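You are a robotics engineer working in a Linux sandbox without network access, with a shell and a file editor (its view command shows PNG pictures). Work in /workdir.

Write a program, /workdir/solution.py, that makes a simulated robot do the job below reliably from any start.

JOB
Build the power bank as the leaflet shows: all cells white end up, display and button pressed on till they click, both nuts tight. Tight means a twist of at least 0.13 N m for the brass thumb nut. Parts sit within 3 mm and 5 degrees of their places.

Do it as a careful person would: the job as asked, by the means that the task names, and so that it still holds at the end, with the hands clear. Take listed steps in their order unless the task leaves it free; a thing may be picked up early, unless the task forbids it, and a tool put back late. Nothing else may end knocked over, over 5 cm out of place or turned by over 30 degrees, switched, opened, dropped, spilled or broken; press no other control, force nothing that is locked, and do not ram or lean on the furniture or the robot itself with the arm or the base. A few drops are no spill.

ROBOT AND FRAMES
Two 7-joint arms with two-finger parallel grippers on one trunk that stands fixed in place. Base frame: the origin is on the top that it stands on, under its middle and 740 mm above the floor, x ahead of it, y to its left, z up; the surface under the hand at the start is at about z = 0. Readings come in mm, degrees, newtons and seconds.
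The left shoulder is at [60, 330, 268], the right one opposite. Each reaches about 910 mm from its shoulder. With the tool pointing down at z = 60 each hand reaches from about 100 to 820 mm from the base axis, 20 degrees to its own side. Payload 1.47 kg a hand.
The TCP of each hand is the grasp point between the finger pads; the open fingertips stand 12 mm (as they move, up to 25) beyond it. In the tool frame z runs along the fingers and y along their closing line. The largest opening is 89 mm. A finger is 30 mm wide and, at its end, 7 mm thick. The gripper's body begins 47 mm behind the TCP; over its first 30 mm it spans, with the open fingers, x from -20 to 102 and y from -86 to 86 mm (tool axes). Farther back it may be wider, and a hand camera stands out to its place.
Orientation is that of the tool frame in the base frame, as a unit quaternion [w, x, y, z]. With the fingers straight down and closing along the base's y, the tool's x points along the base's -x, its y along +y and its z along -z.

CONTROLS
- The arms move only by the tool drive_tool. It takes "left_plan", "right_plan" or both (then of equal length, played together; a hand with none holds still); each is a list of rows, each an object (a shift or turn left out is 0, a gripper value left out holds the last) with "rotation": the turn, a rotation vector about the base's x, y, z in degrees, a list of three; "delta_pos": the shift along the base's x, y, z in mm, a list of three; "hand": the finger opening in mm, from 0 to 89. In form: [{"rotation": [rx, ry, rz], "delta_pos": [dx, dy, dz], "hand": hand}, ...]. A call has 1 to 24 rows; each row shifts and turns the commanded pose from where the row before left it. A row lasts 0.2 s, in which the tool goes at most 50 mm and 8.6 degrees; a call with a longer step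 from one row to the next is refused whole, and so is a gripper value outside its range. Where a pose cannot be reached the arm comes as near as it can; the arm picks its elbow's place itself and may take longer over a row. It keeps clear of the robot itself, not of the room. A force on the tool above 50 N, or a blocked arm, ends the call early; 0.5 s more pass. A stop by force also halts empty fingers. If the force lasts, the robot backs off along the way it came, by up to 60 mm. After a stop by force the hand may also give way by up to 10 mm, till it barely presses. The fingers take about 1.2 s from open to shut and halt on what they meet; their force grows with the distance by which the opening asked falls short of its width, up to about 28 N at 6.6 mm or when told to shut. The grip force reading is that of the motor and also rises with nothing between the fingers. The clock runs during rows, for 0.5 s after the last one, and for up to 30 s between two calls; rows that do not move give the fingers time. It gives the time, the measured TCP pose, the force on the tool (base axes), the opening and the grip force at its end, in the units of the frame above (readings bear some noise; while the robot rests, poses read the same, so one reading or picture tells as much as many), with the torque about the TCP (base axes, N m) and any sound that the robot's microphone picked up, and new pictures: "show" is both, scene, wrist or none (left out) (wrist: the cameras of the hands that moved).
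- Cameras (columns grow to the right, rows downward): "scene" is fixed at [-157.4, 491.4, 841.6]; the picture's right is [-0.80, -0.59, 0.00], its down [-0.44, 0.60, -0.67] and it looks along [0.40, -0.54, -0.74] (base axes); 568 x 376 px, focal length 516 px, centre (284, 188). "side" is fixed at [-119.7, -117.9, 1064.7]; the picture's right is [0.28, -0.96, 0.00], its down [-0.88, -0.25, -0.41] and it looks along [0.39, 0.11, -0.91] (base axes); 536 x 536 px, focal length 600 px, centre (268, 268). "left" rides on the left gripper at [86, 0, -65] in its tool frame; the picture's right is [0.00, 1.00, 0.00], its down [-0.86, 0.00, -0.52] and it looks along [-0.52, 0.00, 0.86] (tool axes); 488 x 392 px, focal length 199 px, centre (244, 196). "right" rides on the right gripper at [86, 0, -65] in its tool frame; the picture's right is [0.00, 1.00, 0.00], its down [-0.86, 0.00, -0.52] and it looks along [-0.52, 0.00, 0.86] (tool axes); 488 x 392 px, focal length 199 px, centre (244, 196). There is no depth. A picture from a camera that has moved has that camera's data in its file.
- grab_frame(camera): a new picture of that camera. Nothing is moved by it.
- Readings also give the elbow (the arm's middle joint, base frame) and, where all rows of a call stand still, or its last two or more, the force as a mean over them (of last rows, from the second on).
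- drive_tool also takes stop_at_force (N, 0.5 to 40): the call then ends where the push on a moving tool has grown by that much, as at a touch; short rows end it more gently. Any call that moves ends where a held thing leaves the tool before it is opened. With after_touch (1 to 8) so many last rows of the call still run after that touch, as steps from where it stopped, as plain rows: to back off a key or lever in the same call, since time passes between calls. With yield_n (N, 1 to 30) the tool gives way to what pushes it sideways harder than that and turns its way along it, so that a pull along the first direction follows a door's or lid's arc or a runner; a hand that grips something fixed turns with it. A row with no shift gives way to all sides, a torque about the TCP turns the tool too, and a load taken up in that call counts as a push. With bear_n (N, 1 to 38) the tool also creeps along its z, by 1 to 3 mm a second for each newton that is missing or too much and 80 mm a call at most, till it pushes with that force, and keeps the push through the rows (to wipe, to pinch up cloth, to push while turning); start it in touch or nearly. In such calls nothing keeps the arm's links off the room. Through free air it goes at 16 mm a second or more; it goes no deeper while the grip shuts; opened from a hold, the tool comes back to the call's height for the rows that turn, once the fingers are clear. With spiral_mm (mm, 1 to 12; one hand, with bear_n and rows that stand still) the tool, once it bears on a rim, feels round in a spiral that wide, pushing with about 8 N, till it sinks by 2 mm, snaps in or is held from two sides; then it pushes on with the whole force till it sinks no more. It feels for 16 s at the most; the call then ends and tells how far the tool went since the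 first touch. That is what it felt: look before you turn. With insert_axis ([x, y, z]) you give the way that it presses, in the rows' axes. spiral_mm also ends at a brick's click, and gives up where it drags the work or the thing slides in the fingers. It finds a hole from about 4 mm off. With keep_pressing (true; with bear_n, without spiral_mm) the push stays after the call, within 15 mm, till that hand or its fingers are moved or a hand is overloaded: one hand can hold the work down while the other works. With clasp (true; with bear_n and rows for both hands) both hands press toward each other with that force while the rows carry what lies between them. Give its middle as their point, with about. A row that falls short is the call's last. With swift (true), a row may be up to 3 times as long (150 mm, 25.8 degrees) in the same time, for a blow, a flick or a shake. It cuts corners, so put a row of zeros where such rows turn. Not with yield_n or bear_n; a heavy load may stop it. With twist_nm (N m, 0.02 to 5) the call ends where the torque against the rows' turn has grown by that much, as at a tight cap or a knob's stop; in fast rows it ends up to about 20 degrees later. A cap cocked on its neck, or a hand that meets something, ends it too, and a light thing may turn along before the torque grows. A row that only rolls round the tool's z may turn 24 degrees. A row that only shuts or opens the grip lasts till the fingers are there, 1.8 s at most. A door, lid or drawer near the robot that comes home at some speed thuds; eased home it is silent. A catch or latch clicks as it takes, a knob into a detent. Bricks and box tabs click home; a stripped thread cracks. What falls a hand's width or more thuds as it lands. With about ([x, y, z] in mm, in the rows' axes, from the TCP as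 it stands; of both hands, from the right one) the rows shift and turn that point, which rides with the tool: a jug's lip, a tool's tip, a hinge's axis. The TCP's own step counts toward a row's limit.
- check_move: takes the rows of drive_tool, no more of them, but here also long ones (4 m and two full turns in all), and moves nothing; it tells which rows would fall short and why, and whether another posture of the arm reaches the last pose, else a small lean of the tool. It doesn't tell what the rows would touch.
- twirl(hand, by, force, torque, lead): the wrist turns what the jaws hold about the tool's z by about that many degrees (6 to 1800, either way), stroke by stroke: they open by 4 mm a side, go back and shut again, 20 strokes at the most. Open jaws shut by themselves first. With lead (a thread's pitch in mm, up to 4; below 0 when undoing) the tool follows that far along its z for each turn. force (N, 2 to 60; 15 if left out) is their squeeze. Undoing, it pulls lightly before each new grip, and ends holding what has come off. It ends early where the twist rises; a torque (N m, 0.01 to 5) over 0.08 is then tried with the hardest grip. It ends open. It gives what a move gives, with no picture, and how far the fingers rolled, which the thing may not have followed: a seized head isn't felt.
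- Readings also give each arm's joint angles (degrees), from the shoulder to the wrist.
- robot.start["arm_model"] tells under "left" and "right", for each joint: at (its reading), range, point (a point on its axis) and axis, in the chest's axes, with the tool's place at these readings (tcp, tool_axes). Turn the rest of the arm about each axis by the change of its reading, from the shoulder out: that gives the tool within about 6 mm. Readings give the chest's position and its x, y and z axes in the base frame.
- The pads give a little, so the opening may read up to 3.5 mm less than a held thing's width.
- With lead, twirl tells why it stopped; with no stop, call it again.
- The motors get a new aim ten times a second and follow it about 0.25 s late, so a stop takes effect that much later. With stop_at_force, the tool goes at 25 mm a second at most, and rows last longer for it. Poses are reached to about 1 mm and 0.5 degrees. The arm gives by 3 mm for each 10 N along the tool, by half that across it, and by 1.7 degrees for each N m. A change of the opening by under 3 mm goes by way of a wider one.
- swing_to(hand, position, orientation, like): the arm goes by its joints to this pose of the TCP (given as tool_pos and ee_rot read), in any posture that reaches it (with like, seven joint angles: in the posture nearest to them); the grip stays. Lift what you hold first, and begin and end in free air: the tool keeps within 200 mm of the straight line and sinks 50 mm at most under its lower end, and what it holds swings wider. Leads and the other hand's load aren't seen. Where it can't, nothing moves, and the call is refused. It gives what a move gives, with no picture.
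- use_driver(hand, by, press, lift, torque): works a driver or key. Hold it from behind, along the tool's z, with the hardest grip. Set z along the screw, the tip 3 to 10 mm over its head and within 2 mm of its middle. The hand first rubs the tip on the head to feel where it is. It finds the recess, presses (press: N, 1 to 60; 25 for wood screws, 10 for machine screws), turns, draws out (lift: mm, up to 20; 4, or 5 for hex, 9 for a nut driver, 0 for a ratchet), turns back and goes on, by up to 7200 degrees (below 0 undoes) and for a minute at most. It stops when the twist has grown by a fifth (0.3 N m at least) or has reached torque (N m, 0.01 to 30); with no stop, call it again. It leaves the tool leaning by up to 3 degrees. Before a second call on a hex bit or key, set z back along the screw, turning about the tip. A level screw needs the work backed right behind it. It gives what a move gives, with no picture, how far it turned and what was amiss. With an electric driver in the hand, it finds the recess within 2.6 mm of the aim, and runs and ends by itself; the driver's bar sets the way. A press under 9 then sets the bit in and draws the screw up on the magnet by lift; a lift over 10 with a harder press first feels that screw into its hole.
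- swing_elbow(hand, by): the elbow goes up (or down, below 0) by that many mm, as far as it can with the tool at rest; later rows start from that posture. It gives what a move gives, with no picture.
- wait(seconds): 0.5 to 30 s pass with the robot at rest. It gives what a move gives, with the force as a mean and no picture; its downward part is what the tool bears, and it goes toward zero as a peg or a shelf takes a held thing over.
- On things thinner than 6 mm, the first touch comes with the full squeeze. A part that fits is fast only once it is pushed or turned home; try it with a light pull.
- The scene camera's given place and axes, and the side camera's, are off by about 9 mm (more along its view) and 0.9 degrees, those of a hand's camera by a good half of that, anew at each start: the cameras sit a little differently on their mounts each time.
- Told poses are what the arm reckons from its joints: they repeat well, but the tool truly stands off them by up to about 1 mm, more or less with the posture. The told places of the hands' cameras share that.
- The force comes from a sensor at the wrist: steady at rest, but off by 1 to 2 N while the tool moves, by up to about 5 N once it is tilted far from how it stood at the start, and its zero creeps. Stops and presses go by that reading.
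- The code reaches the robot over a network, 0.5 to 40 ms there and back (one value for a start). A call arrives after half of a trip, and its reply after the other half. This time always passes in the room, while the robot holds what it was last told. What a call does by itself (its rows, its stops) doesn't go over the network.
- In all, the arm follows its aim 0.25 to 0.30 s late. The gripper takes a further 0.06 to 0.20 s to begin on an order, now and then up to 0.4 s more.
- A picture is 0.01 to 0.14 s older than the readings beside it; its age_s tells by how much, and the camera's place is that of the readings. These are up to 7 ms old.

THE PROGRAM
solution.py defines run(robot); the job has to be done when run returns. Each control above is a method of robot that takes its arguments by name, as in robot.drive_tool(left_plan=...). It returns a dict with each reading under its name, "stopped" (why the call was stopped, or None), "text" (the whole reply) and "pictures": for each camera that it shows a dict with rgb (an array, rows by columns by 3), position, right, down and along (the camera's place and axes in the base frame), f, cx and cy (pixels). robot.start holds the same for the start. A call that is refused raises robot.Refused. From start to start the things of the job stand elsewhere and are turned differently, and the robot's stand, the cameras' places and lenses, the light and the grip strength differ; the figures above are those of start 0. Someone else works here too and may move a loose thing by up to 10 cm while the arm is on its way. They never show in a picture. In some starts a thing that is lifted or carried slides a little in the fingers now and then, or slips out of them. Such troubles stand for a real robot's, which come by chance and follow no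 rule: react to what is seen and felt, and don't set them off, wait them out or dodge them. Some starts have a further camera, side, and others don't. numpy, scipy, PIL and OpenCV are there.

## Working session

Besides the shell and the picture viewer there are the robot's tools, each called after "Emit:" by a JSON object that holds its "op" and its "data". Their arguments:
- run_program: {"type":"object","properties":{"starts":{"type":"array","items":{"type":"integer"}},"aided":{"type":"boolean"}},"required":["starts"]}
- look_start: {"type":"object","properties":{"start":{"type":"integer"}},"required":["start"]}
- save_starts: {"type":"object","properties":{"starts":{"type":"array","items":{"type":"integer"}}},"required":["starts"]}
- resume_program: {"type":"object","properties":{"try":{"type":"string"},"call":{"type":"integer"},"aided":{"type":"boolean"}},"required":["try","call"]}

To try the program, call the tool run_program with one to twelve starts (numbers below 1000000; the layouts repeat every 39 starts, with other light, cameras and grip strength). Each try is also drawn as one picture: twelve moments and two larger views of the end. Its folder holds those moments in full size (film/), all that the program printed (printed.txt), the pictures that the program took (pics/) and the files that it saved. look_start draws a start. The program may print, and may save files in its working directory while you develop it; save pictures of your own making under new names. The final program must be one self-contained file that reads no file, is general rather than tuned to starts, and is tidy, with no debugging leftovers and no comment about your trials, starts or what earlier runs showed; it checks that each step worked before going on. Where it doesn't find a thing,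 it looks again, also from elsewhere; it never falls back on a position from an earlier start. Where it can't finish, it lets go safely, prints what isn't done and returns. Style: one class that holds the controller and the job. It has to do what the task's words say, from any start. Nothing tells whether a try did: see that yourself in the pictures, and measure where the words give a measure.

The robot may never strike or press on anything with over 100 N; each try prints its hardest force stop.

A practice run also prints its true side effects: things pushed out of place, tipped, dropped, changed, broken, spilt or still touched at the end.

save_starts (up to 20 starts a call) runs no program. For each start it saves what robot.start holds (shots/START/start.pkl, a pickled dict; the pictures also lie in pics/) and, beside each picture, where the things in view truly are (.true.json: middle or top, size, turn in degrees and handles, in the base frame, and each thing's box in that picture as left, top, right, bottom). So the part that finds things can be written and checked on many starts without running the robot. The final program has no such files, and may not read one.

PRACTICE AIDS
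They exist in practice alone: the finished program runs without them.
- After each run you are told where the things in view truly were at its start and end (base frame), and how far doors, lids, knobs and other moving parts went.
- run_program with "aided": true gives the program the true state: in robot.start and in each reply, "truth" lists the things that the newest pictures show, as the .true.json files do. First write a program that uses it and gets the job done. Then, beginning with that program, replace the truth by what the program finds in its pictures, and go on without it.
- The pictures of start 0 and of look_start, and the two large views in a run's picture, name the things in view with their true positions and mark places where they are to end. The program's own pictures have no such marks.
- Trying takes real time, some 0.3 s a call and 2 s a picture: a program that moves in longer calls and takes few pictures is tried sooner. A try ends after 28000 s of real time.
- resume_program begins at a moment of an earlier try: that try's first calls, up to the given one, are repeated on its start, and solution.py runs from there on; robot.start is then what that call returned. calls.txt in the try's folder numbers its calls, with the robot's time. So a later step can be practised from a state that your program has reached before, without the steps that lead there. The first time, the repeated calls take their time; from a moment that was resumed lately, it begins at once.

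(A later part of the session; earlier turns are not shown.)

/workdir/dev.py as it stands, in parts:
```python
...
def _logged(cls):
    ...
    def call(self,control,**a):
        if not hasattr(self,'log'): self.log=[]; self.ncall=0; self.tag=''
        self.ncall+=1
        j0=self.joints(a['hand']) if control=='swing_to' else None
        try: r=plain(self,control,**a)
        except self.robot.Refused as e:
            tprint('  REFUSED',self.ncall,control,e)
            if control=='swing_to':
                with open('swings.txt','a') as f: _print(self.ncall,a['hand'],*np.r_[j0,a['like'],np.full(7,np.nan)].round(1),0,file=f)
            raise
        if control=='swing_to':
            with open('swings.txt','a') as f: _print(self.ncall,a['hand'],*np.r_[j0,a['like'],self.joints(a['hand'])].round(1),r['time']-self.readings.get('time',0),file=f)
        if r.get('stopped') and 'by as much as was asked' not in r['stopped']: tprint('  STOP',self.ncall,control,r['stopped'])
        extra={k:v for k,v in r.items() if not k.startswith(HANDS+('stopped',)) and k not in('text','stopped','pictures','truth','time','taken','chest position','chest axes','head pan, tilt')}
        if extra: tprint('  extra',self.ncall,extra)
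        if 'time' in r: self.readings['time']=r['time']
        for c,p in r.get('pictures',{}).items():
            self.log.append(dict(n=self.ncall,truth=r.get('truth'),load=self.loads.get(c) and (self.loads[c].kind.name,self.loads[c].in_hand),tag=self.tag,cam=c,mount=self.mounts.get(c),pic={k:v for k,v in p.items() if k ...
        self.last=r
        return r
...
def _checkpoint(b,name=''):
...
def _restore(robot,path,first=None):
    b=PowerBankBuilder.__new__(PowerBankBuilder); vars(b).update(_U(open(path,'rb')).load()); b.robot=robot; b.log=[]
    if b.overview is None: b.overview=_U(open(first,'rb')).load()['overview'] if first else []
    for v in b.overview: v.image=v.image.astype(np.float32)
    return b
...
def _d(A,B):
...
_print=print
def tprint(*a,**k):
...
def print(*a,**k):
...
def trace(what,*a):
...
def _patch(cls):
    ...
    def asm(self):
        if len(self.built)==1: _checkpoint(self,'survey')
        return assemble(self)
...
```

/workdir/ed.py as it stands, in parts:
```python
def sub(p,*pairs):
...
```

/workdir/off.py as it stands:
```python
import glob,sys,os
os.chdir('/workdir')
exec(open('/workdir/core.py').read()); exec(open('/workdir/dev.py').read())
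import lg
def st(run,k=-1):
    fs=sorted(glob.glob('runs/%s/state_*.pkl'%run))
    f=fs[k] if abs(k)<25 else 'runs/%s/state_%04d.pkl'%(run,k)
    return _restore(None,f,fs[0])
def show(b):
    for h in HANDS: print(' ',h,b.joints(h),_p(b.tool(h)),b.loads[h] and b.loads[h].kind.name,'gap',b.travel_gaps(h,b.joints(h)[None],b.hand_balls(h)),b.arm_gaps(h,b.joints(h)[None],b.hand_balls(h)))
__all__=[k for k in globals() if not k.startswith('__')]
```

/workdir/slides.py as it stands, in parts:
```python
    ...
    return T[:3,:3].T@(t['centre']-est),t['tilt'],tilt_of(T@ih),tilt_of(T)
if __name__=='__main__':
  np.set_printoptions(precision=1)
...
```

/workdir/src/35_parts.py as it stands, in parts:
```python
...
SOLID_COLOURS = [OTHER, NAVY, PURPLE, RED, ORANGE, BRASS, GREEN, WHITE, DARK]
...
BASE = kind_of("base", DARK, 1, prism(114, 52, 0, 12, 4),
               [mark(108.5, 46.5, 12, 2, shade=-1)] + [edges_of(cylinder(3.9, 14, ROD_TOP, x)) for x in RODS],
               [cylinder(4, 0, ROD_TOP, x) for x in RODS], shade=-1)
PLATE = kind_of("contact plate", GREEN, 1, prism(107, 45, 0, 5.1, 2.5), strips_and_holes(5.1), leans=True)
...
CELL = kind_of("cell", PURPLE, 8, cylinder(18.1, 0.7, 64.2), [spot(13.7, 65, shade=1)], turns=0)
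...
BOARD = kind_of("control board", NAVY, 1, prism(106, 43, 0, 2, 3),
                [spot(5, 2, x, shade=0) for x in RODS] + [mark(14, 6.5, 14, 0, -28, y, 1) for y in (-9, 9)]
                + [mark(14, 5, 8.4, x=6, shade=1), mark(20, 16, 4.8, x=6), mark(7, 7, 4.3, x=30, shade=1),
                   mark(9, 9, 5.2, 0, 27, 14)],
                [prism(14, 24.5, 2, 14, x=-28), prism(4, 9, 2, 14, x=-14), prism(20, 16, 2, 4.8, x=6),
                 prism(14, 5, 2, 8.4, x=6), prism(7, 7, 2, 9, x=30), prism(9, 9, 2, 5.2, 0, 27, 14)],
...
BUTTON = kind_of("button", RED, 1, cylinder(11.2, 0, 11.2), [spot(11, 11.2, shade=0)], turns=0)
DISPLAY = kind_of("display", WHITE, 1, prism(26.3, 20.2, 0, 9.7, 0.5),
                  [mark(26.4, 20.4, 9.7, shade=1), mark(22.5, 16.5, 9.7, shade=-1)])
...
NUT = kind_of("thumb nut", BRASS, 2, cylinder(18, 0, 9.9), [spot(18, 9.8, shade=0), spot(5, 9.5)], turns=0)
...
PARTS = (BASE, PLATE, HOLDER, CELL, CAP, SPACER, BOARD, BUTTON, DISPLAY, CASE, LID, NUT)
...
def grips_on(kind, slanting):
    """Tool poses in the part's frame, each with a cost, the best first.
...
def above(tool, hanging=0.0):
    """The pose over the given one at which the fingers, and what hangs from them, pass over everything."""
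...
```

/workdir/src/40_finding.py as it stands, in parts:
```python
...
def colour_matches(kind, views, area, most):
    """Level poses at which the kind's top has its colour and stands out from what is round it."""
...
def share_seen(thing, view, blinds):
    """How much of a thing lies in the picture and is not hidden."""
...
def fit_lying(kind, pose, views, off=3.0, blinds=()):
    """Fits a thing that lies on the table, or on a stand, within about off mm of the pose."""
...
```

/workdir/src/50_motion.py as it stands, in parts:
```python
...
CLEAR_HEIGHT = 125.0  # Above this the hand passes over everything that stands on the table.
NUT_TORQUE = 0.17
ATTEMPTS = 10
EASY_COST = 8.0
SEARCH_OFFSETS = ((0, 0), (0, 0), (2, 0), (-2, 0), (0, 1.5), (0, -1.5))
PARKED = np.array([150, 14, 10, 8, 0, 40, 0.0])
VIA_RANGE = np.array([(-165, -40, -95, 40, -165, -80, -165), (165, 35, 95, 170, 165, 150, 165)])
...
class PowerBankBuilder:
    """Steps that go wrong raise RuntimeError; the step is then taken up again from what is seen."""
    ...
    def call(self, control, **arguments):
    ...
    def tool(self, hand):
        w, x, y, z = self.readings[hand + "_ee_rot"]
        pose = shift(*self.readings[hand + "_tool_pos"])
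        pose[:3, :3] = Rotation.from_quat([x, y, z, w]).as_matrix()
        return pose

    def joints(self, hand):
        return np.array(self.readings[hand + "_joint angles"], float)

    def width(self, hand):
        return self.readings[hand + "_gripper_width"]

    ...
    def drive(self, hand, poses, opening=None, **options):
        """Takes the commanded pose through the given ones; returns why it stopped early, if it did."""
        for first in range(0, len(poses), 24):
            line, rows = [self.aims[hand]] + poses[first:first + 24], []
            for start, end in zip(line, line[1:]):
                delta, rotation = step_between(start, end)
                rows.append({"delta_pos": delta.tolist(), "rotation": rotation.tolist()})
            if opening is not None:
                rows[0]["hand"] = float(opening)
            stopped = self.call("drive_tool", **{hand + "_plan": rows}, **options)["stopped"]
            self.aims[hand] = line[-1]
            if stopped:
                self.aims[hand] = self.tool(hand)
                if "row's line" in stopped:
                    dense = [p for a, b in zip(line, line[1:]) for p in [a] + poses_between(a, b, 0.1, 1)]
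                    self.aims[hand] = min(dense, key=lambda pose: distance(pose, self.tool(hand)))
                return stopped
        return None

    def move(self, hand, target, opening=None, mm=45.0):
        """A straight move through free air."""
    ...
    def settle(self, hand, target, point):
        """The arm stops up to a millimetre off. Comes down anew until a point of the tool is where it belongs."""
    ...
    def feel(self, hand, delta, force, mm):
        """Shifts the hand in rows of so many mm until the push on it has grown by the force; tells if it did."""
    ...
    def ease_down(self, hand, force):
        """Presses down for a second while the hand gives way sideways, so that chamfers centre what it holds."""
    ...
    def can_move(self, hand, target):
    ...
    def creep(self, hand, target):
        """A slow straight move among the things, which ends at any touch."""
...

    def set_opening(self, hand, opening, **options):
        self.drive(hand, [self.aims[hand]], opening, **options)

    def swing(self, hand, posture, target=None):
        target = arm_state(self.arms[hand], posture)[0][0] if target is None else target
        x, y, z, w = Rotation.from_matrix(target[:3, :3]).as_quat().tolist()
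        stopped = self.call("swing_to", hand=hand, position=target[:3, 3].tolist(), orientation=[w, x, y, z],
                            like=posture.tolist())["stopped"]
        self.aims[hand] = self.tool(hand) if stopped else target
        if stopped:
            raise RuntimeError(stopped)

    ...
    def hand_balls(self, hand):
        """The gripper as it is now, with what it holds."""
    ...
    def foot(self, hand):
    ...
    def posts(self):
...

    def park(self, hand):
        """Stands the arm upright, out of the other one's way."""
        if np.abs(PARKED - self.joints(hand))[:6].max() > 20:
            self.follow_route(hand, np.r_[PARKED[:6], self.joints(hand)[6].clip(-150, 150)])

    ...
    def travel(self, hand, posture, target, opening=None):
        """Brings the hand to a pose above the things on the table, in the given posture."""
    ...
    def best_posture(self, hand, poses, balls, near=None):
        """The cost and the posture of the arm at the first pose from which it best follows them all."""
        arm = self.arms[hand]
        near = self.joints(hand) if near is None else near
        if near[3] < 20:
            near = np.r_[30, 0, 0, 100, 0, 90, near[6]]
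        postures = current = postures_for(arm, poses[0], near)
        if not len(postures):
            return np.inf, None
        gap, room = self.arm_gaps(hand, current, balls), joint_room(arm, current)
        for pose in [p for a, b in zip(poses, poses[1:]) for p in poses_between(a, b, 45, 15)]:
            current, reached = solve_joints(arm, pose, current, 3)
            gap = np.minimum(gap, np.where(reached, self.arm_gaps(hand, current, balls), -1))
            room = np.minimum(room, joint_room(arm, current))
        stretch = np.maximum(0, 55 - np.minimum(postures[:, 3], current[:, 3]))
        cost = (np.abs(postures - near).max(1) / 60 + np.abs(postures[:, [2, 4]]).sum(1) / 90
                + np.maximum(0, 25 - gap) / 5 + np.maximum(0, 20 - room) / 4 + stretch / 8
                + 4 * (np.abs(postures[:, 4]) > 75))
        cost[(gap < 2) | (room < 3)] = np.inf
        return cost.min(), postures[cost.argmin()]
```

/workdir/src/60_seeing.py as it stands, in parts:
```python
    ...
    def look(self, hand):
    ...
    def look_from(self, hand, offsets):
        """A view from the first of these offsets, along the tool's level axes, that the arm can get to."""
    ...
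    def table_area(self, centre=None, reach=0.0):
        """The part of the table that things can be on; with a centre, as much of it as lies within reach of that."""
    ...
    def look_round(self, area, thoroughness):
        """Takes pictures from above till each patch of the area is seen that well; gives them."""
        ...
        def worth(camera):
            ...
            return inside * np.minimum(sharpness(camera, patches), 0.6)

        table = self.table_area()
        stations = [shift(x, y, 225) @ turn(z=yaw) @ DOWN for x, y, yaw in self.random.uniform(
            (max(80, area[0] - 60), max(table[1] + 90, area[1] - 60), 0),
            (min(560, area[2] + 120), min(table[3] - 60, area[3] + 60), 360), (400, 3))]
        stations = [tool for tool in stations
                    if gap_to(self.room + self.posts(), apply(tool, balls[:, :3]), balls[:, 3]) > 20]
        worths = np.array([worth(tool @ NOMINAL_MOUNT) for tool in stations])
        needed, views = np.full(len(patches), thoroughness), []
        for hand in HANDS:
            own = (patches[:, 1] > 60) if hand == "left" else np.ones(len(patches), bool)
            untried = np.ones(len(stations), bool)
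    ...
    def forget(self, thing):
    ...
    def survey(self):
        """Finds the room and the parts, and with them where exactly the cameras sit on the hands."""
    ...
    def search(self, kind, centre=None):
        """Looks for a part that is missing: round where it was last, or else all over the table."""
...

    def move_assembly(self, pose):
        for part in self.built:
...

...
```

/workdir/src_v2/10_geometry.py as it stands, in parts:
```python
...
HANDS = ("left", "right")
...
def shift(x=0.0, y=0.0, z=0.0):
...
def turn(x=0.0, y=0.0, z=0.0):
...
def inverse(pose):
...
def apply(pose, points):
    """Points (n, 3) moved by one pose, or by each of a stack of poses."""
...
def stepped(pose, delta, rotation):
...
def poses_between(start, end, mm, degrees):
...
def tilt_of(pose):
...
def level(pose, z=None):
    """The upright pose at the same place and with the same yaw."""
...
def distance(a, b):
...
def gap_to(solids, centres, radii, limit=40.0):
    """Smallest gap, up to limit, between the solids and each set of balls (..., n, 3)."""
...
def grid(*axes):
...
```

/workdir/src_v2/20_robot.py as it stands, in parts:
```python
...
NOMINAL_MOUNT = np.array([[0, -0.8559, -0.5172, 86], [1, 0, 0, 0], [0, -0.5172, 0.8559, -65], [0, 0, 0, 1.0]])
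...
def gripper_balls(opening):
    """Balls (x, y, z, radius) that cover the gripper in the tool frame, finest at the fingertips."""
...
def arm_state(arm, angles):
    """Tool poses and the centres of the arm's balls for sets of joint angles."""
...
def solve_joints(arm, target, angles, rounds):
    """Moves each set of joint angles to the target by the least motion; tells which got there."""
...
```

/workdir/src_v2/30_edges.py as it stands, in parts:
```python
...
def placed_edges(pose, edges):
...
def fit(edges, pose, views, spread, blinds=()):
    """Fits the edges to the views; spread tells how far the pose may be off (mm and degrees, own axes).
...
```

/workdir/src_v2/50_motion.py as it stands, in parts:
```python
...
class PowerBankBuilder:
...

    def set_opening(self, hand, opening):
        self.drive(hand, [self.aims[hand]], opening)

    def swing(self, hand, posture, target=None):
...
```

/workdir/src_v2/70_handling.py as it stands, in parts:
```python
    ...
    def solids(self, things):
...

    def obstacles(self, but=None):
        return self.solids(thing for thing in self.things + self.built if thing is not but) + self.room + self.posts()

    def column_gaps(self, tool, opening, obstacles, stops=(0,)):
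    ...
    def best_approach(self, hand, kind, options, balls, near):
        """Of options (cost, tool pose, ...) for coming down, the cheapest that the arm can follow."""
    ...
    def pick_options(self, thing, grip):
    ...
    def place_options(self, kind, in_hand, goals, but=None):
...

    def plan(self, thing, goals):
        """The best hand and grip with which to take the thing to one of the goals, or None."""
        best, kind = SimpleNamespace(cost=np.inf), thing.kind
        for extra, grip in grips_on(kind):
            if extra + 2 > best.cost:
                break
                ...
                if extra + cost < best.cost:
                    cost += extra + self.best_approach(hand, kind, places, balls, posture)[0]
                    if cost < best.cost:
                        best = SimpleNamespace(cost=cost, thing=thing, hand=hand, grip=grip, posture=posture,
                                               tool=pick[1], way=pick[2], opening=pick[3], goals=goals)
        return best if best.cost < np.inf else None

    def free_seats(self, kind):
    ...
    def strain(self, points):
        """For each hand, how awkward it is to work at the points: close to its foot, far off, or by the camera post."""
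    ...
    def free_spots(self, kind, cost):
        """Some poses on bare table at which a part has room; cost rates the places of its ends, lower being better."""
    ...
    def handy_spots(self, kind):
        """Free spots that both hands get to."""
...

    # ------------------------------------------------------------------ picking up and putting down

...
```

```bash
cd /workdir; grep -h "fingers rolled" runs/034_start2/trace.txt | cut -c1-120; python3 - <<'E'
from ed import sub
sub('50_motion.py',
('''        if near[3] < 20:
            near = np.r_[30, 0, 0, 100, 0, 90, near[6]]
''','''        resting = near[3] < 20
        near = np.r_[30, 0, 0, 100, 0, 90, near[6]] if resting else near
'''),
('''                + 4 * (np.abs(postures[:, 4]) > 75))''','''                + 4 * (np.abs(postures[:, 4]) > 75) + resting)'''),
('''    def set_opening(self, hand, opening, **options):
        self.drive(hand, [self.aims[hand]], opening, **options)
''','''    def set_opening(self, hand, opening):
        self.drive(hand, [self.aims[hand]], opening)
'''),
('''PARKED = np''','''ASIDE = ((-45, 45, 0), (-45, -45, 0), (-45, 0, 0), (0, 50, 0), (0, -50, 0))
PARKED = np'''))
s=open('src/60_seeing.py').read()
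i=s.index('    def move_assembly')
s=s[:i]+'''    def watch(self, view):
        """Looks anew for the parts near the hand that the view does not show in their places."""
        moved = []
        for thing in self.things:
            blinds = self.others(thing)
            if (thing.kind in PARTS and np.linalg.norm((thing.pose - view.tool)[:2, 3]) < 200
                    and share_seen(thing, view, blinds) > 0.4
                    and fit_lying(thing.kind, thing.pose, [view], 1.5, blinds)[1] < 0.32):
                moved.append(thing)
        if moved:
            self.rise(view.hand)
            for thing in moved:
                self.forget(thing)
            for thing in moved:
                self.search(thing.kind, thing.pose)
            raise RuntimeError("the %s is not where it was" % moved[0].kind.name)

    def refit(self, thing, views, off):
        """Corrects a loose thing's pose from new views."""
        pose, support, amount = fit_lying(thing.kind, thing.pose, views, off, self.others(thing))
        trace("refit", thing, pose, support, amount)
        if support > 0.36 and amount > 12:
            thing.pose = pose
        self.watch(views[-1])

    def refit_load(self, hand, view, doubt=0.25):
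        """Corrects how the part sits in the fingers. It has slid in them if that fits the view better by doubt."""
        load, view = self.loads[hand], SimpleNamespace(**{**vars(view), "blinds": view.fingers})
        yaw = 0.5 if load.kind.turns else 0.01
        firm, slid = (fit(load.kind.edges, view.tool @ load.gripped, [view], spread)
                      for spread in ((0.8, 0.3, 0.4, 0.4, 0.8, yaw), (4, 0.3, 4, 0.5, 6, yaw)))
        pose, support, amount = slid if slid[1] > firm[1] + doubt else firm
        trace("load", load, inverse(view.tool) @ pose, support, amount)
        if slid[1] > firm[1] + 0.1:
            trace("SLID" if pose is slid[0] else "slid?", firm[1], slid[1], _d(view.tool @ load.gripped, slid[0]))
        load.in_hand = inverse(view.tool) @ pose

    def move_assembly(self, pose):
        for part in self.built:
            part.pose = level(pose, 0) @ part.seat

    def fit_assembly(self, parts, views, off):
        """Fits these of the built parts to the views; gives the base's pose and how well they bear it out."""
        edges = np.concatenate([placed_edges(part.seat, part.kind.edges) for part in parts])
        pose, support, amount = fit(edges, self.built[0].pose, views, (off, off, 0.4, 0.01, 0.01, 0.7 * off),
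                                    self.others(None))
        trace("assembly", self.built[0], pose, support, amount)
        return level(pose), support if amount > 30 else None

    def sight_assembly(self, views):
        """Corrects the assembly's pose from new views, and looks for it if the newest one does not show it there."""
        home = self.built[0].pose
        self.move_assembly(self.fit_assembly(self.built, views, 2)[0])
        support = self.fit_assembly(self.built, views[-1:], 0.5)[1]
        if support is None or support > 0.28:
            return self.watch(views[-1])
        self.rise(views[-1].hand)
        area = self.table_area(home, 180)
        views = self.look_round(area, 1.3)
        outline = SimpleNamespace(**{**vars(BASE), "colour": SOLID_COLOURS})
        best = 0.3, home
        for start in [home] + [pose for pose, _ in colour_matches(outline, views, area, 6)] if views else []:
            self.move_assembly(start @ turn(z=180 * (start[:3, 0] @ home[:3, 0] < 0)))
            self.move_assembly(self.fit_assembly(self.built, views, 4)[0])
            pose, support = self.fit_assembly(self.built, views, 1.5)
            best = max(best, (support or 0, pose), key=lambda entry: entry[0])
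        self.move_assembly(best[1])
        raise RuntimeError("the power bank is not where it was")

    def is_seated(self, kind, seat, view):
        """Whether the view shows a part of the kind in that seat."""
        self.move_assembly(self.fit_assembly(self.built, [view], 1.5)[0])
        blinds = self.solids(part for part in self.built if part.seat is not seat)
        pose, support, amount = fit(kind.edges, self.built[0].pose @ seat, [view], (1, 1, 2, 0.5, 0.5, 0.5), blinds)
        trace("seated", SimpleNamespace(kind=kind, pose=self.built[0].pose @ seat), pose, support, amount)
        return support > 0.4
'''
open('src/60_seeing.py','w').write(s)

s=open('src/70_handling.py').read()
i=s.index('    # ------------------------------------------------------------------ picking up and putting down')
head=s[:i]
rest='''    def choose(self, kind):
        """The plan for the next thing to pick up: a part to fit, or one that first has to go to a handier spot."""
        things = sorted((thing for thing in self.things if thing.kind is kind),
                        key=lambda thing: distance(thing.pose, self.built[0].pose) + 300 * len(thing.failed))
        plans = []
        for thing in things:
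            plans.append(self.plan(thing))
            if plans[-1].cost < EASY_COST:
                return plans[-1]
        for thing in things[:2]:
            near = sorted((other for other in self.things if other.kind in PARTS), key=lambda other: min(
                distance(other.pose, thing.pose), distance(other.pose, self.built[0].pose)) - other.kind.length / 2
                - 999 * (other is thing))
            for other in near[:4]:
                detour = self.plan(other, self.handy_spots(other.kind))
                if detour.cost + 2 < min(plan.cost for plan in plans):
                    home, other.pose = other.pose, detour.goal
                    rest = self.plan(thing).cost
                    if rest == np.inf and other is not thing:
                        rest = self.plan(thing, self.handy_spots(kind)).cost + EASY_COST
                    other.pose, detour.cost = home, detour.cost + rest
                    plans.append(detour)
        return min(plans, key=lambda plan: plan.cost)

    def choose_for_base(self):
        """A plan to move the base if the arms that get to the parts can hardly work on it where it is, or None."""
        base = next(thing for thing in self.things if thing.kind is BASE)
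        fetching = self.strain(np.array([thing.pose[:3, 3] for thing in self.things if thing.kind in PARTS]))
        fetching = np.where([thing is base for thing in self.things if thing.kind in PARTS], np.inf, fetching)
        fetching = np.nan_to_num(fetching - fetching.min(0), nan=0.0)

        def cost(ends):
            working = self.strain(ends).max(-1)
            return (fetching[:, None] + working[..., None]).min(0).max(-1)

        def cost_at(pose):
            return cost(apply(pose, [(-31, 0, 0), (31, 0, 0)])[None])[0]

        trace("base", cost_at(base.pose))
        if cost_at(base.pose) > 3.5 and len(base.failed) < 3:
            for spot in self.free_spots(BASE, cost):
                plan = self.plan(base, [spot])
                if plan.cost < np.inf and cost_at(spot) < cost_at(base.pose) - 1.5:
                    return plan
        return None

    # ------------------------------------------------------------------ picking up and putting down

    def pick(self, plan):
        thing, hand, kind = plan.thing, plan.hand, plan.thing.kind
        clear = max(kind.height - kind.tips + 12, 25)

        def grip(height):
            return thing.pose @ plan.way @ shift(z=height) @ plan.grip

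        thing.failed.append(grip(0))
        self.travel(hand, plan.posture, above(grip(0)), plan.opening)
        views = [self.look(hand)]
        self.refit(thing, views, 3)
        self.move(hand, above(grip(clear)))
        self.creep(hand, grip(clear))
        self.refit(thing, views + [self.look(hand)], 1.5)
        self.move(hand, grip(clear))
        down = -thing.pose[:3, 2]
        if not self.feel(hand, down * (clear - 3), 3, 3):
            self.feel(hand, down * (7 if kind is PLATE and thing.pose[2, 3] < 3 else 3), 2, 1)
        short = (grip(0) - self.tool(hand))[:3, 3] @ down
        if short > 2.5:
            raise RuntimeError("something is in the way of the fingers")
        self.set_opening(hand, kind.hold - 2)
        self.set_opening(hand, 0)
        trace("grip", short, self.width(hand), self.force(hand))
        if not -4.5 < self.width(hand) - kind.hold < 2:
            self.set_opening(hand, plan.opening)
            raise RuntimeError("the grip on the %s failed" % kind.name)
        self.forget(thing)
        self.vacated += [] if kind.leans or kind is CELL else self.solids([thing])
        self.take_hold(hand, kind, thing.pose @ plan.way, plan.spots)
        self.move(hand, shift(z=20) @ self.aims[hand], mm=10)
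        self.rise(hand)

    def take_hold(self, hand, kind, pose, spots=None):
        """Notes that the fingers have shut on a part; with spots, it is bound for one of them and not for its seat."""
        in_hand = inverse(self.tool(hand)) @ pose
        in_hand = shift(y=-in_hand[1, 3]) @ in_hand
        self.loads[hand] = SimpleNamespace(kind=kind, in_hand=in_hand, gripped=in_hand, spots=spots)

    def rise(self, hand):
        load = self.loads[hand]
        clear = above(self.aims[hand], load.kind.tips if load else 0)
        if distance(clear, self.aims[hand]) > 2:
            self.move(hand, clear, mm=25)

    def back_out(self, hand):
        """Rises straight up, or, if the arm cannot, on a clear way that turns and leans toward its own foot."""
        load, start, balls = self.loads[hand], self.aims[hand], self.hand_balls(hand)
        clear = above(start, load.kind.tips if load else 0)
        if distance(clear, start) < 2 or self.can_move(hand, clear):
            return self.rise(hand)
        inward = (self.arms[hand].foot - start[:3, 3]) * (1, 1, 0)
        for lean, yaw in grid((0, 25, -25, 50), (0, 25, -25, 50, -50)):
            target = shift(*(lean * inward / np.linalg.norm(inward))) @ clear @ turn(z=yaw)
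            way = apply(np.array([start] + poses_between(start, target, 5, 5)), balls[:, :3])
            gaps = gap_to(self.obstacles(), way, balls[:, 3])
            if gaps.min() >= min(gaps[0], 2) and self.can_move(hand, target):
                return self.move(hand, target, mm=10)
        raise RuntimeError("the %s hand cannot rise" % hand)

    def carry(self, hand, goals):
        """Brings the held part over the handiest of the goals; gives that and how far above it to let go."""
        load, balls = self.loads[hand], self.hand_balls(hand)
        options = self.place_options(load.kind, load.in_hand, goals)
        _, option, posture = self.best_approach(hand, load.kind, options, balls, self.joints(hand))
        if option is None:
            load.spots = self.handy_spots(load.kind) + self.free_spots(load.kind, lambda ends: self.strain(ends)[
                HANDS.index(hand)].max(-1))
            raise RuntimeError("the %s cannot be brought there as it is held" % load.kind.name)
        _, tool, goal, drop = option
        over = above(tool, load.kind.tips)
        better = self.best_posture(hand, [over, tool], balls, posture)[1]
        self.travel(hand, posture if better is None else better, over)
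        return goal, drop

    def release(self, hand):
        self.set_opening(hand, self.loads[hand].kind.hold + 5)
        self.loads[hand] = None

    def put_down(self, hand):
        """Stands the held part on a free spot of the table."""
        load = self.loads[hand]
        goal, _ = self.carry(hand, load.spots or [])
        view = self.look(hand)
        self.watch(view)
        self.refit_load(hand, view, 0.15)
        self.creep(hand, shift(z=12) @ goal @ inverse(load.in_hand))
        self.feel(hand, (0, 0, -20), 2, 1)
        self.things.append(SimpleNamespace(kind=load.kind, pose=goal, failed=[]))
        self.release(hand)
        self.rise(hand)
        self.refit(self.things[-1], [self.look(hand)], 3)

    # ------------------------------------------------------------------ fitting a part

    def held_height(self, hand, frame):
        """How high the underside of the held part is in the assembly."""
        return (inverse(frame) @ self.tool(hand) @ self.loads[hand].in_hand)[2, 3]

    def lower(self, hand, frame, height, mm):
        """Lowers the held part toward a height in the assembly till it bears on something; gives the height reached."""
        if self.held_height(hand, frame) > height + 0.5:
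            self.feel(hand, (0, 0, height - self.held_height(hand, frame)), 2.5, mm)
        trace("lower", height, self.held_height(hand, frame), self.force(hand))
        return self.held_height(hand, frame)

    def work_down(self, hand, frame, height, enough, mm, forces):
        """Lowers the held part toward a height, and eases it on with each force in turn where it sticks too early."""
        for force in forces:
            if self.lower(hand, frame, height, mm) < enough:
                return True
            self.ease_down(hand, force)
            trace("eased", self.held_height(hand, frame), self.force(hand))
        return self.held_height(hand, frame) < enough

    def insert(self, hand, frame, seat, drop):
        """Pushes the lined-up part home; tells whether it got there. A nut only comes to rest on its rod."""
        kind, home = self.loads[hand].kind, seat[2, 3]
        if kind in (BUTTON, DISPLAY):
            self.lower(hand, frame, home - 4, 0.7)
            for force in (4, 6, 9):
                if "snap" not in self.heard:
                    self.ease_down(hand, force)
                    trace("eased", self.held_height(hand, frame), self.force(hand))
            return "snap" in self.heard
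        if kind is NUT:
            self.work_down(hand, frame, home, home, 0.7, [3])
            return home + 2 < self.held_height(hand, frame) < kind.entry - 0.5
        return (self.work_down(hand, frame, kind.entry - 5, kind.entry - 3.8, 0.7, (4, 6))
                and self.work_down(hand, frame, home + (drop or -3), home + kind.drop + 1.7, 2.5, (4, 6, 9)))

    def install(self, hand):
        """Fits the held part to the assembly, lets go of it and checks that it sits."""
        load = self.loads[hand]
        kind, base = load.kind, self.built[0].pose
        goal, drop = self.carry(hand, self.free_seats(kind))
        seat = inverse(base) @ goal
        views = [self.look_from(hand, ASIDE)]
        self.refit_load(hand, views[0])
        self.sight_assembly(views)
        hover = shift(z=max(kind.entry + 12 - seat[2, 3], 25)) @ seat
        self.move(hand, above(self.built[0].pose @ hover @ inverse(load.in_hand), kind.tips))
        self.heard = ""
        for attempt, offset in enumerate(SEARCH_OFFSETS):
            self.creep(hand, self.built[0].pose @ hover @ inverse(load.in_hand))
            views.append(self.look(hand))
            self.refit_load(hand, views[-1], 0.05 if attempt == 1 else 0.25)
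            self.sight_assembly(views)
            frame = self.fit_assembly([part for part in self.built if part.kind is kind.guide], views, 0.5)[0]
            lined_up = frame @ shift(z=kind.entry + 3.5 - seat[2, 3]) @ seat @ shift(*offset)
            self.settle(hand, lined_up @ inverse(load.in_hand), load.in_hand[:3, 3])
            if self.insert(hand, frame, seat, drop):
                break
            self.move(hand, shift(z=hover[2, 3] - self.held_height(hand, frame)) @ self.aims[hand], mm=10)
            views = []
        else:
            load.spots = self.handy_spots(kind)
            raise RuntimeError("the %s does not go on" % kind.name)
        self.add_part(kind, seat)
        try:
            if kind is NUT:
                self.tighten(hand, frame)
        finally:
            self.release(hand)
        self.rise(hand)
        self.check_seat(hand)

    def add_part(self, kind, seat):
        """Notes a fitted part. The board may go on either way round; it then sets the way for all others."""
        self.built.append(SimpleNamespace(kind=kind, seat=seat, pose=self.built[0].pose @ seat, failed=[], tight=False))
        if kind is BOARD and seat[0, 0] < 0:
            for part in self.built[1:]:
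                part.seat = turn(z=180) @ part.seat
            self.move_assembly(self.built[0].pose @ turn(z=180))

    def check_seat(self, hand):
        """Looks whether the last part has stayed in its seat. If it turns up on the table, it counts as loose again."""
        part = self.built[-1]
        if not (self.is_seated(part.kind, part.seat, self.look(hand))
                or self.is_seated(part.kind, part.seat, self.look_from(hand, ASIDE))):
            self.built.pop()
            count = len(self.things)
            self.search(part.kind, part.pose)
            if len(self.things) == count:
                self.built.append(part)

    def twirl(self, hand, degrees):
        stopped = self.call("twirl", hand=hand, by=degrees, lead=np.copysign(NUT_PITCH, degrees),
                            torque=NUT_TORQUE)["stopped"]
        self.aims[hand] = self.tool(hand)
        return stopped

    def bears_twist(self, hand):
        """Measures whether the nut between the fingers bears more twist than is asked for."""
        self.set_opening(hand, 0)
        turns = [self.aims[hand] @ turn(z=angle) for angle in np.arange(0.5, 12.1, 0.5)]
        return "torque grew" in (self.drive(hand, turns, twist_nm=NUT_TORQUE - 0.02) or "")

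    def tighten(self, hand, frame):
        """Runs the nut down its rod till it is tight on the lid. One that jams higher up is undone and started anew."""
        home = NUT.seats[0][2, 3]
        for _ in range(6):
            if self.twirl(hand, 1800) and self.bears_twist(hand):
                trace("tight", self.held_height(hand, frame))
                if self.held_height(hand, frame) < home + 3:
                    return
                self.twirl(hand, -900)
                self.set_opening(hand, 0)
                self.ease_down(hand, 3)
            if self.held_height(hand, frame) < home - 3:
                break
        raise RuntimeError("the nut does not come tight")

    def check_nut(self, nut):
        """Takes hold of a nut on its rod once more, tries its twist, and tightens it if it gives."""
        options, balls = self.pick_options(nut, grips_on(NUT, False)[0][1]), gripper_balls(NUT.hold + 9)
        (_, option, posture), hand = min(((self.best_approach(hand, NUT, options, balls, self.joints(hand)), hand)
                                          for hand in HANDS), key=lambda entry: entry[0][0])
        if option is None:
            raise RuntimeError("the nut is out of reach")
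        _, tool, way, opening = option
        grip = inverse(nut.pose) @ tool
        nut.failed.append(tool)
        self.travel(hand, posture, above(tool @ shift(z=-25)), opening)
        views = [self.look_from(hand, ASIDE), self.look_from(hand, [np.negative(ASIDE[0])])]
        self.sight_assembly(views)
        frame = self.built[0].pose
        pose = max((fit(NUT.edges, shift(z=z) @ nut.pose, views, (0.4, 0.4, 1.5, 0.01, 0.01, 0.01), self.others(nut))
                    for z in (0, 3, 6)), key=lambda result: result[1])[0]
        trace("nut", pose[2, 3])
        self.move(hand, shift(z=25) @ pose @ grip)
        self.settle(hand, shift(z=12) @ pose @ grip, (0, 0, 0))
        self.feel(hand, (0, 0, -12), 3, 2)
        self.take_hold(hand, NUT, pose)
        try:
            if not (self.bears_twist(hand) and pose[2, 3] < nut.seat[2, 3] + 3):
                self.tighten(hand, frame)
            nut.tight = abs(self.width(hand) - NUT.hold) < 4
        finally:
            self.release(hand)
        self.rise(hand)

    # ------------------------------------------------------------------ the job

    def advance(self, kind):
        """Fits a part of the kind, or brings it or something in its way to a handier spot."""
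        hand = next((hand for hand in HANDS if self.loads[hand]), None)
        if hand is None:
            if not any(thing.kind is kind for thing in self.things):
                self.search(kind)
            if not any(thing.kind is kind for thing in self.things):
                raise RuntimeError("no %s is found" % kind.name)
            plan = self.choose_for_base() if kind is BASE else self.choose(kind)
            if plan is None:
                base = next(thing for thing in self.things if thing.kind is BASE)
                self.forget(base)
                self.built.append(SimpleNamespace(kind=BASE, seat=np.eye(4), pose=base.pose))
                return
            if plan.cost == np.inf:
                raise RuntimeError("no %s is within reach" % kind.name)
            trace("plan", plan.thing.kind.name, plan.hand, plan.cost, plan.opening, tilt_of(plan.grip),
                  plan.spots and plan.goal[:2, 3])
            hand = plan.hand
            self.pick(plan)
        if self.loads[hand].spots is None:
            self.install(hand)
        else:
            self.put_down(hand)

    def recover(self):
        """After a step went wrong: brings the hands up, and looks for what they have lost."""
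        self.call("wait", seconds=1.5)
        for hand in HANDS:
            load, self.aims[hand] = self.loads[hand], self.tool(hand)
            lost = load and abs(self.width(hand) - load.kind.hold) > 5
            if lost:
                self.loads[hand] = None
            self.back_out(hand)
            if lost:
                self.find_lost(hand, load.kind)

    def find_lost(self, hand, kind):
        """A part that slipped out of the fingers lies on the table, or has fallen into a seat below them."""
        tool = self.tool(hand)
        for goal in self.free_seats(kind) if self.built and kind not in (BASE, BUTTON, DISPLAY) else []:
            seat = inverse(self.built[0].pose) @ goal
            if np.linalg.norm((goal - tool)[:2, 3]) < 45 and self.is_seated(kind, seat, self.look(hand)):
                return self.add_part(kind, seat)
        return self.search(kind, tool)

    def persist(self, step, done):
        """Repeats a step till it is done, taking it up again after any trouble; tells whether it got done."""
        troubled = False
        for _ in range(ATTEMPTS):
            if done():
                return True
            try:
                if troubled:
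                    self.recover()
                troubled = False
                if not done():
                    step()
            except (RuntimeError, self.robot.Refused) as trouble:
                print("Trouble: %s." % trouble)
                troubled = True
        return done()

    def count(self, kind):
        return sum(part.kind is kind for part in self.built)

    def fit_part(self, kind):
        before = self.count(kind)
        return self.persist(lambda: self.advance(kind), lambda: self.count(kind) > before)

    def assemble(self):
        """Goes through the leaflet's steps; gives what is not done."""
        for step, kind in enumerate(PARTS):
            while self.count(kind) < kind.count:
                if not self.fit_part(kind):
                    return [kind.name for kind in PARTS[step:]]
        return ["tightening a nut" for nut in self.built[-NUT.count:]
                if not self.persist(lambda nut=nut: self.check_nut(nut), lambda nut=nut: nut.tight)]

    def clear_hands(self):
        """Puts down what the hands still hold, and stands the arms upright."""
        self.recover()
        for hand in HANDS:
            if self.loads[hand]:
                self.put_down(hand)
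        for hand in HANDS:
            self.park(hand)

    def build(self):
        left_over = ["everything"]
        try:
            self.survey()
            left_over = self.assemble()
        finally:
            self.persist(self.clear_hands, lambda: all(self.is_parked(hand) and not self.loads[hand] for hand in HANDS))
            print("Not done: %s." % ", ".join(left_over) if left_over else "The power bank is built.")


def run(robot):
    PowerBankBuilder(robot).build()
'''
open('src/70_handling.py','w').write(head+rest)
sub('70_handling.py',
('''    def obstacles(self, but=None):
        return self.solids(thing for thing in self.things + self.built if thing is not but) + self.room + self.posts()
''','''    def others(self, but):
        return self.solids(thing for thing in self.things + self.built if thing is not but)

    def obstacles(self, but=None):
        return self.others(but) + self.room + self.posts()
'''),
('''    def plan(self, thing, goals):
        """The best hand and grip with which to take the thing to one of the goals, or None."""
        best, kind = SimpleNamespace(cost=np.inf), thing.kind
        for extra, grip in grips_on(kind):
''','''    def plan(self, thing, spots=None):
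        """The best hand and grip with which to take the thing to a free seat, or else to one of the spots."""
        best, kind = SimpleNamespace(cost=np.inf), thing.kind
        goals = self.free_seats(kind) if spots is None else spots
        for extra, grip in grips_on(kind, spots is not None):
'''),
('''                    cost += extra + self.best_approach(hand, kind, places, balls, posture)[0]
                    if cost < best.cost:
                        best = SimpleNamespace(cost=cost, thing=thing, hand=hand, grip=grip, posture=posture,
                                               tool=pick[1], way=pick[2], opening=pick[3], goals=goals)
        return best if best.cost < np.inf else None
''','''                    rest, place, _ = self.best_approach(hand, kind, places, balls, posture)
                    if extra + cost + rest < best.cost:
                        best = SimpleNamespace(cost=extra + cost + rest, thing=thing, hand=hand, grip=grip, spots=spots,
                                               posture=posture, way=pick[2], opening=pick[3], goal=place[2])
        return best
'''),
('''        fetching = self.strain(np.array([thing.pose[:3, 3] for thing in self.things if thing.kind in PARTS]))
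        fetching = np.where([thing is base for thing in self.things if thing.kind in PARTS], np.inf, fetching)
        fetching = np.nan_to_num(fetching - fetching.min(0), nan=0.0)
''','''        fetching = self.strain(np.array([(250, 0, 0)] + [thing.pose[:3, 3] for thing in self.things
                                                         if thing.kind in PARTS[1:]]))
        fetching -= fetching.min(0)
'''))
sub('50_motion.py',
('''    def park(self, hand):
        """Stands the arm upright, out of the other one's way."""
        if np.abs(PARKED - self.joints(hand))[:6].max() > 20:
''','''    def is_parked(self, hand):
        return np.abs(PARKED - self.joints(hand))[:6].max() < 20

    def park(self, hand):
        """Stands the arm upright, out of the other one's way."""
        if not self.is_parked(hand):
'''),
('NUT_TORQUE = 0.17\n','NUT_TORQUE = 0.17\nNUT_PITCH = 0.7\n'))
E
./build.sh
```

```text
  extra 808 {'fingers rolled': 900.0, 'strokes': 6}
  extra 809 {'fingers rolled': 900.0, 'strokes': 6}
  extra 810 {'fingers rolled': 363.0, 'strokes': 5}
  extra 847 {'fingers rolled': 1050.0, 'strokes': 7}
  extra 848 {'fingers rolled': 1070.0, 'strokes': 7}
  extra 849 {'fingers rolled': 183.0, 'strokes': 4}
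1738 solution.py
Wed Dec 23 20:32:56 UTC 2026
```

```bash
cd /workdir; export OMP_NUM_THREADS=1; python3 - <<'E'
from ed import sub
sub('70_handling.py',('< home + 3:\n                    return','< home + 4:\n                    return'))
sub('60_seeing.py',
('''        for hand in HANDS:
            own = (patches[:, 1] > 60) if hand == "left" else np.ones(len(patches), bool)
''','''        for hand in [hand for hand in HANDS if self.loads[hand]] or sorted(HANDS, key=self.is_parked):
            own = patches[:, 1] > (-np.inf if hand == "right" else -150 if self.is_parked("right") else 60)
'''),
('''        worths = np.array([worth(tool @ NOMINAL_MOUNT) for tool in stations])
''','''        if not stations:
            return []
        worths = np.array([worth(tool @ NOMINAL_MOUNT) for tool in stations])
'''))
s=open('dev.py').read()
s=s.replace("""        if len(self.built)==1: _checkpoint(self,'survey')""","""        if not self.built: _checkpoint(self,'survey')""")
s=s.replace("""        extra={k:v for k,v in r.items() if not k.startswith(HANDS+('stopped',)) and k not in(""","""        extra={k:v for k,v in r.items() if not k.startswith(HANDS+('stopped',)) and k not in('stops so far','every row is in reach','hardest press of base, trunk or arm so far',""")
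s=s.replace("""        if r.get('stopped') and""","""        if control=='swing_to' and np.abs(self.joints(a['hand'])-a['like']).max()>15: tprint('  OFF',self.ncall,np.round(a['like']),self.joints(a['hand']).round())
        if r.get('stopped') and""")
s=s.replace("tprint('  REFUSED',self.ncall,control,e)","tprint('  REFUSED',self.ncall,control,str(e)[:60],np.round(a.get('like',0)))")
s=s.replace("""b.robot=robot; b.log=[]""","""b.robot=robot; b.log=[]; b.parked={h:arm_state(b.arms[h],PARKED)[1][0] for h in HANDS}""")
open('dev.py','w').write(s)
E
cat > dry.py <<'E'
# kinematic dry run of the whole build from a survey checkpoint
from off import *
import time,traceback
class Fake:
    class Refused(Exception): pass
class Dry(PowerBankBuilder):
    def put(s,h,q):
        T=arm_state(s.arms[h],q)[0][0]; x,y,z,w=Rotation.from_matrix(T[:3,:3]).as_quat()
        s.readings.update({h+'_joint angles':list(q),h+'_tool_pos':T[:3,3],h+'_ee_rot':[w,x,y,z]})
    def call(s,c,**a):
        if c=='swing_to':
            T=shift(*a['position']); w,x,y,z=a['orientation']; T[:3,:3]=Rotation.from_quat([x,y,z,w]).as_matrix()
            s.put(a['hand'],solve_joints(s.arms[a['hand']],T,a['like'],5)[0][0]); s.swings+=1
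        if c=='drive_tool':
            h=[k for k in a if k.endswith('_plan')][0][:-5]; T=s.aims[h]
            for r in a[h+'_plan']:
                T=stepped(T,r['delta_pos'],r['rotation']); s.put(h,solve_joints(s.arms[h],T,s.joints(h),3)[0][0])
                if 'hand' in r: s.readings[h+'_gripper_width']=max(r['hand'],s.hold)
        return {'stopped':None,'text':''}
    def look(s,h): return SimpleNamespace(hand=h)
    def pick(s,p):
        s.hold=p.thing.kind.hold
        s.out.append('%s%s%.0f%s%s%s'%('>'+p.thing.kind.name.split()[-1]+':' if p.spots else '',p.hand[0],p.cost,'/%d'%round(tilt_of(p.grip)) if tilt_of(p.grip)>1 else '','F' if abs(p.posture[4])>75 else '','(%d,%d)'%tuple(p.thing.pose[:2,3]) if p.spots or p.cost>8 else ''))
        super().pick(p)
    def refit(s,*a): pass
    watch=refit_load=sight_assembly=check_seat=tighten=settle=refit
    def search(s,kind,c=None): s.out.append('SEARCH')
    def fit_assembly(s,*a): return s.built[0].pose,1
    def insert(s,h,frame,seat,drop):
        if abs(s.joints(h)[4])>75: s.out.append('f')
        s.move(h,frame@shift(z=drop)@seat@inverse(s.loads[h].in_hand)); return True
    def check_nut(s,n): n.tight=True
    def fit_part(s,kind):
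        if not s.count(kind): s.out.append('|'+kind.name.split()[-1][:3])
        before=s.count(kind); return s.persist(lambda:s.advance(kind),lambda:s.count(kind)>before)
def dry(run):
    b=st(run,0); b.__class__=Dry; b.robot=Fake; b.out=[]; b.swings=0; b.hold=0; b.ncall=0
    if b.built: b.things.append(SimpleNamespace(kind=BASE,pose=b.built.pop().pose,failed=[]))
    import off; off.print=lambda *a:b.out.append('!'+str(a[0])); off._checkpoint=lambda *a:None
    t=time.time(); left=b.assemble(); b.clear_hands()
    _print(run,' '.join(b.out),left,'swings',b.swings,'%.0fs'%(time.time()-t),flush=True); return b
from off import _print
if __name__=='__main__':
    for run in sys.argv[1:]: dry(run)
E
./build.sh; (python3 dry.py 034_start0 034_start1 034_start2 034_start3 034_start4 034_start7 > d1.txt 2>&1 & python3 dry.py 034_start8 034_start9 034_start10 034_start11 034_start12 033_start6 > d2.txt 2>&1; wait); cat d1.txt d2.txt
```

```text
1740 solution.py
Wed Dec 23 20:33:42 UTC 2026
Still running in the background as job /tmp/bash_jobs.1000/629bf7c07295 (pid 7080).
```

```bash
cd /workdir; cat d1.txt d2.txt; ps aux | grep dry | head -3
```

```text
034_start0 |bas |pla l7 |hol l6 |cel r2 r1 r2 r3 r6 l6 l5 >cell:r11/35(40,195) r5 |cap l3 |spa r5 >spacer:r9/20(94,-58) r3 |boa r4 |but !Trouble: no button is within reach. !Trouble: no button is within reach. !Trouble: no button is within reach. !Trouble: no button is within reach. !Trouble: no button is within reach. !Trouble: no button is within reach. !Trouble: no button is within reach. !Trouble: no button is within reach. !Trouble: no button is within reach. !Trouble: no button is within reach. ['button', 'display', 'case', 'lid', 'thumb nut'] swings 65 401s
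034_start1 |bas |pla l8 |hol l2 |cel r2 r1 r3 r5 r5 r5 r5 r6 |cap l3 |spa l3 l4 |boa r4 |but r3 |dis >case:r6(393,38) r3 |cas r3 |lid r3 |nut r3 r3 [] swings 62 41s
034_start2 |bas |pla r7 |hol r8(143,-529) |cel l2 l1 l4 l5 l5 l5 l6 >cell:l11/35(207,-402) l5 |cap r4 |spa r4 r5 |boa r3 |but r4 |dis r4 |cas r2 |lid r5 |nut r4 r4 [] swings 69 73s
034_start3 |bas |pla l6 |hol >holder:l8/20(240,-361) l2 |cel l1 l2 r3 r3 r5 r5 r5 l6 |cap r4 |spa r3 r3 |boa r2 |but r4 |dis r2 |cas r1 |lid l3 |nut l2 r4 [] swings 74 50s
034_start8 |bas |pla l9(155,-177) |hol >holder:l14(206,-368) l2 |cel l1 l2 l3 r5 r5 r4 l6 r6 |cap r3 |spa r5 r3 |boa r9(373,172) |but r3 |dis r3 |cas r3 |lid r4 |nut r2 r4 [] swings 68 77s
034_start9 |bas |pla l8 |hol >holder:l10/20(210,-383) l3 |cel l1 l1 l2 r4 r5 r5 r5 !Trouble: no cell is within reach. !Trouble: no cell is within reach. !Trouble: no cell is within reach. !Trouble: no cell is within reach. !Trouble: no cell is within reach. !Trouble: no cell is within reach. !Trouble: no cell is within reach. !Trouble: no cell is within reach. !Trouble: no cell is within reach. !Trouble: no cell is within reach. ['cell', 'cell cap', 'spacer', 'control board', 'button', 'display', 'case', 'lid', 'thumb nut'] swings 31 287s
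034_start10 |bas |pla l5 |hol r3 |cel r2 r2 r3 r4 r5 r5 r6 r9(239,333) |cap r4 |spa l4 l3 |boa l3 |but l3 |dis SEARCH !Trouble: no display is found. SEARCH !Trouble: no display is found. SEARCH !Trouble: no display is found. SEARCH !Trouble: no display is found. SEARCH !Trouble: no display is found. SEARCH !Trouble: no display is found. SEARCH !Trouble: no display is found. SEARCH !Trouble: no display is found. SEARCH !Trouble: no display is found. SEARCH !Trouble: no display is found. ['display', 'case', 'lid', 'thumb nut'] swings 48 52s
034_start11 |bas |pla l7 |hol l4 |cel l1 r2 r3 r3 r5 r5 r5 SEARCH !Trouble: no cell is found. SEARCH !Trouble: no cell is found. SEARCH !Trouble: no cell is found. SEARCH !Trouble: no cell is found. SEARCH !Trouble: no cell is found. SEARCH !Trouble: no cell is found. SEARCH !Trouble: no cell is found. SEARCH !Trouble: no cell is found. SEARCH !Trouble: no cell is found. SEARCH !Trouble: no cell is found. ['cell', 'cell cap', 'spacer', 'control board', 'button', 'display', 'case', 'lid', 'thumb nut'] swings 29 14s
034_start12 |bas |pla l5 |hol l2 |cel l1 l2 r4 l5 r6 r6 r6 >cell:r8(305,267) l6 |cap r11(360,-416) |spa l4 >spacer:r23/35(558,-235) l4 |boa l2 |but l3 |dis r5 |cas l3 |lid l2 |nut l2 r7 [] swings 102 79s
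033_start6 |bas |pla r20F(243,-379) |hol >holder:r12/20(158,-454) r2 |cel r1 r1 r3 r3 r5 l5 l4 l6 |cap r4 |spa l5 r5 |boa r2 |but r4 |dis l6 |cas r3 |lid r10(489,-87) |nut r4 r3 [] swings 83 66s
agent     7116  0.0  0.0   4320  2628 ?        S    20:43   0:00 grep dry
```

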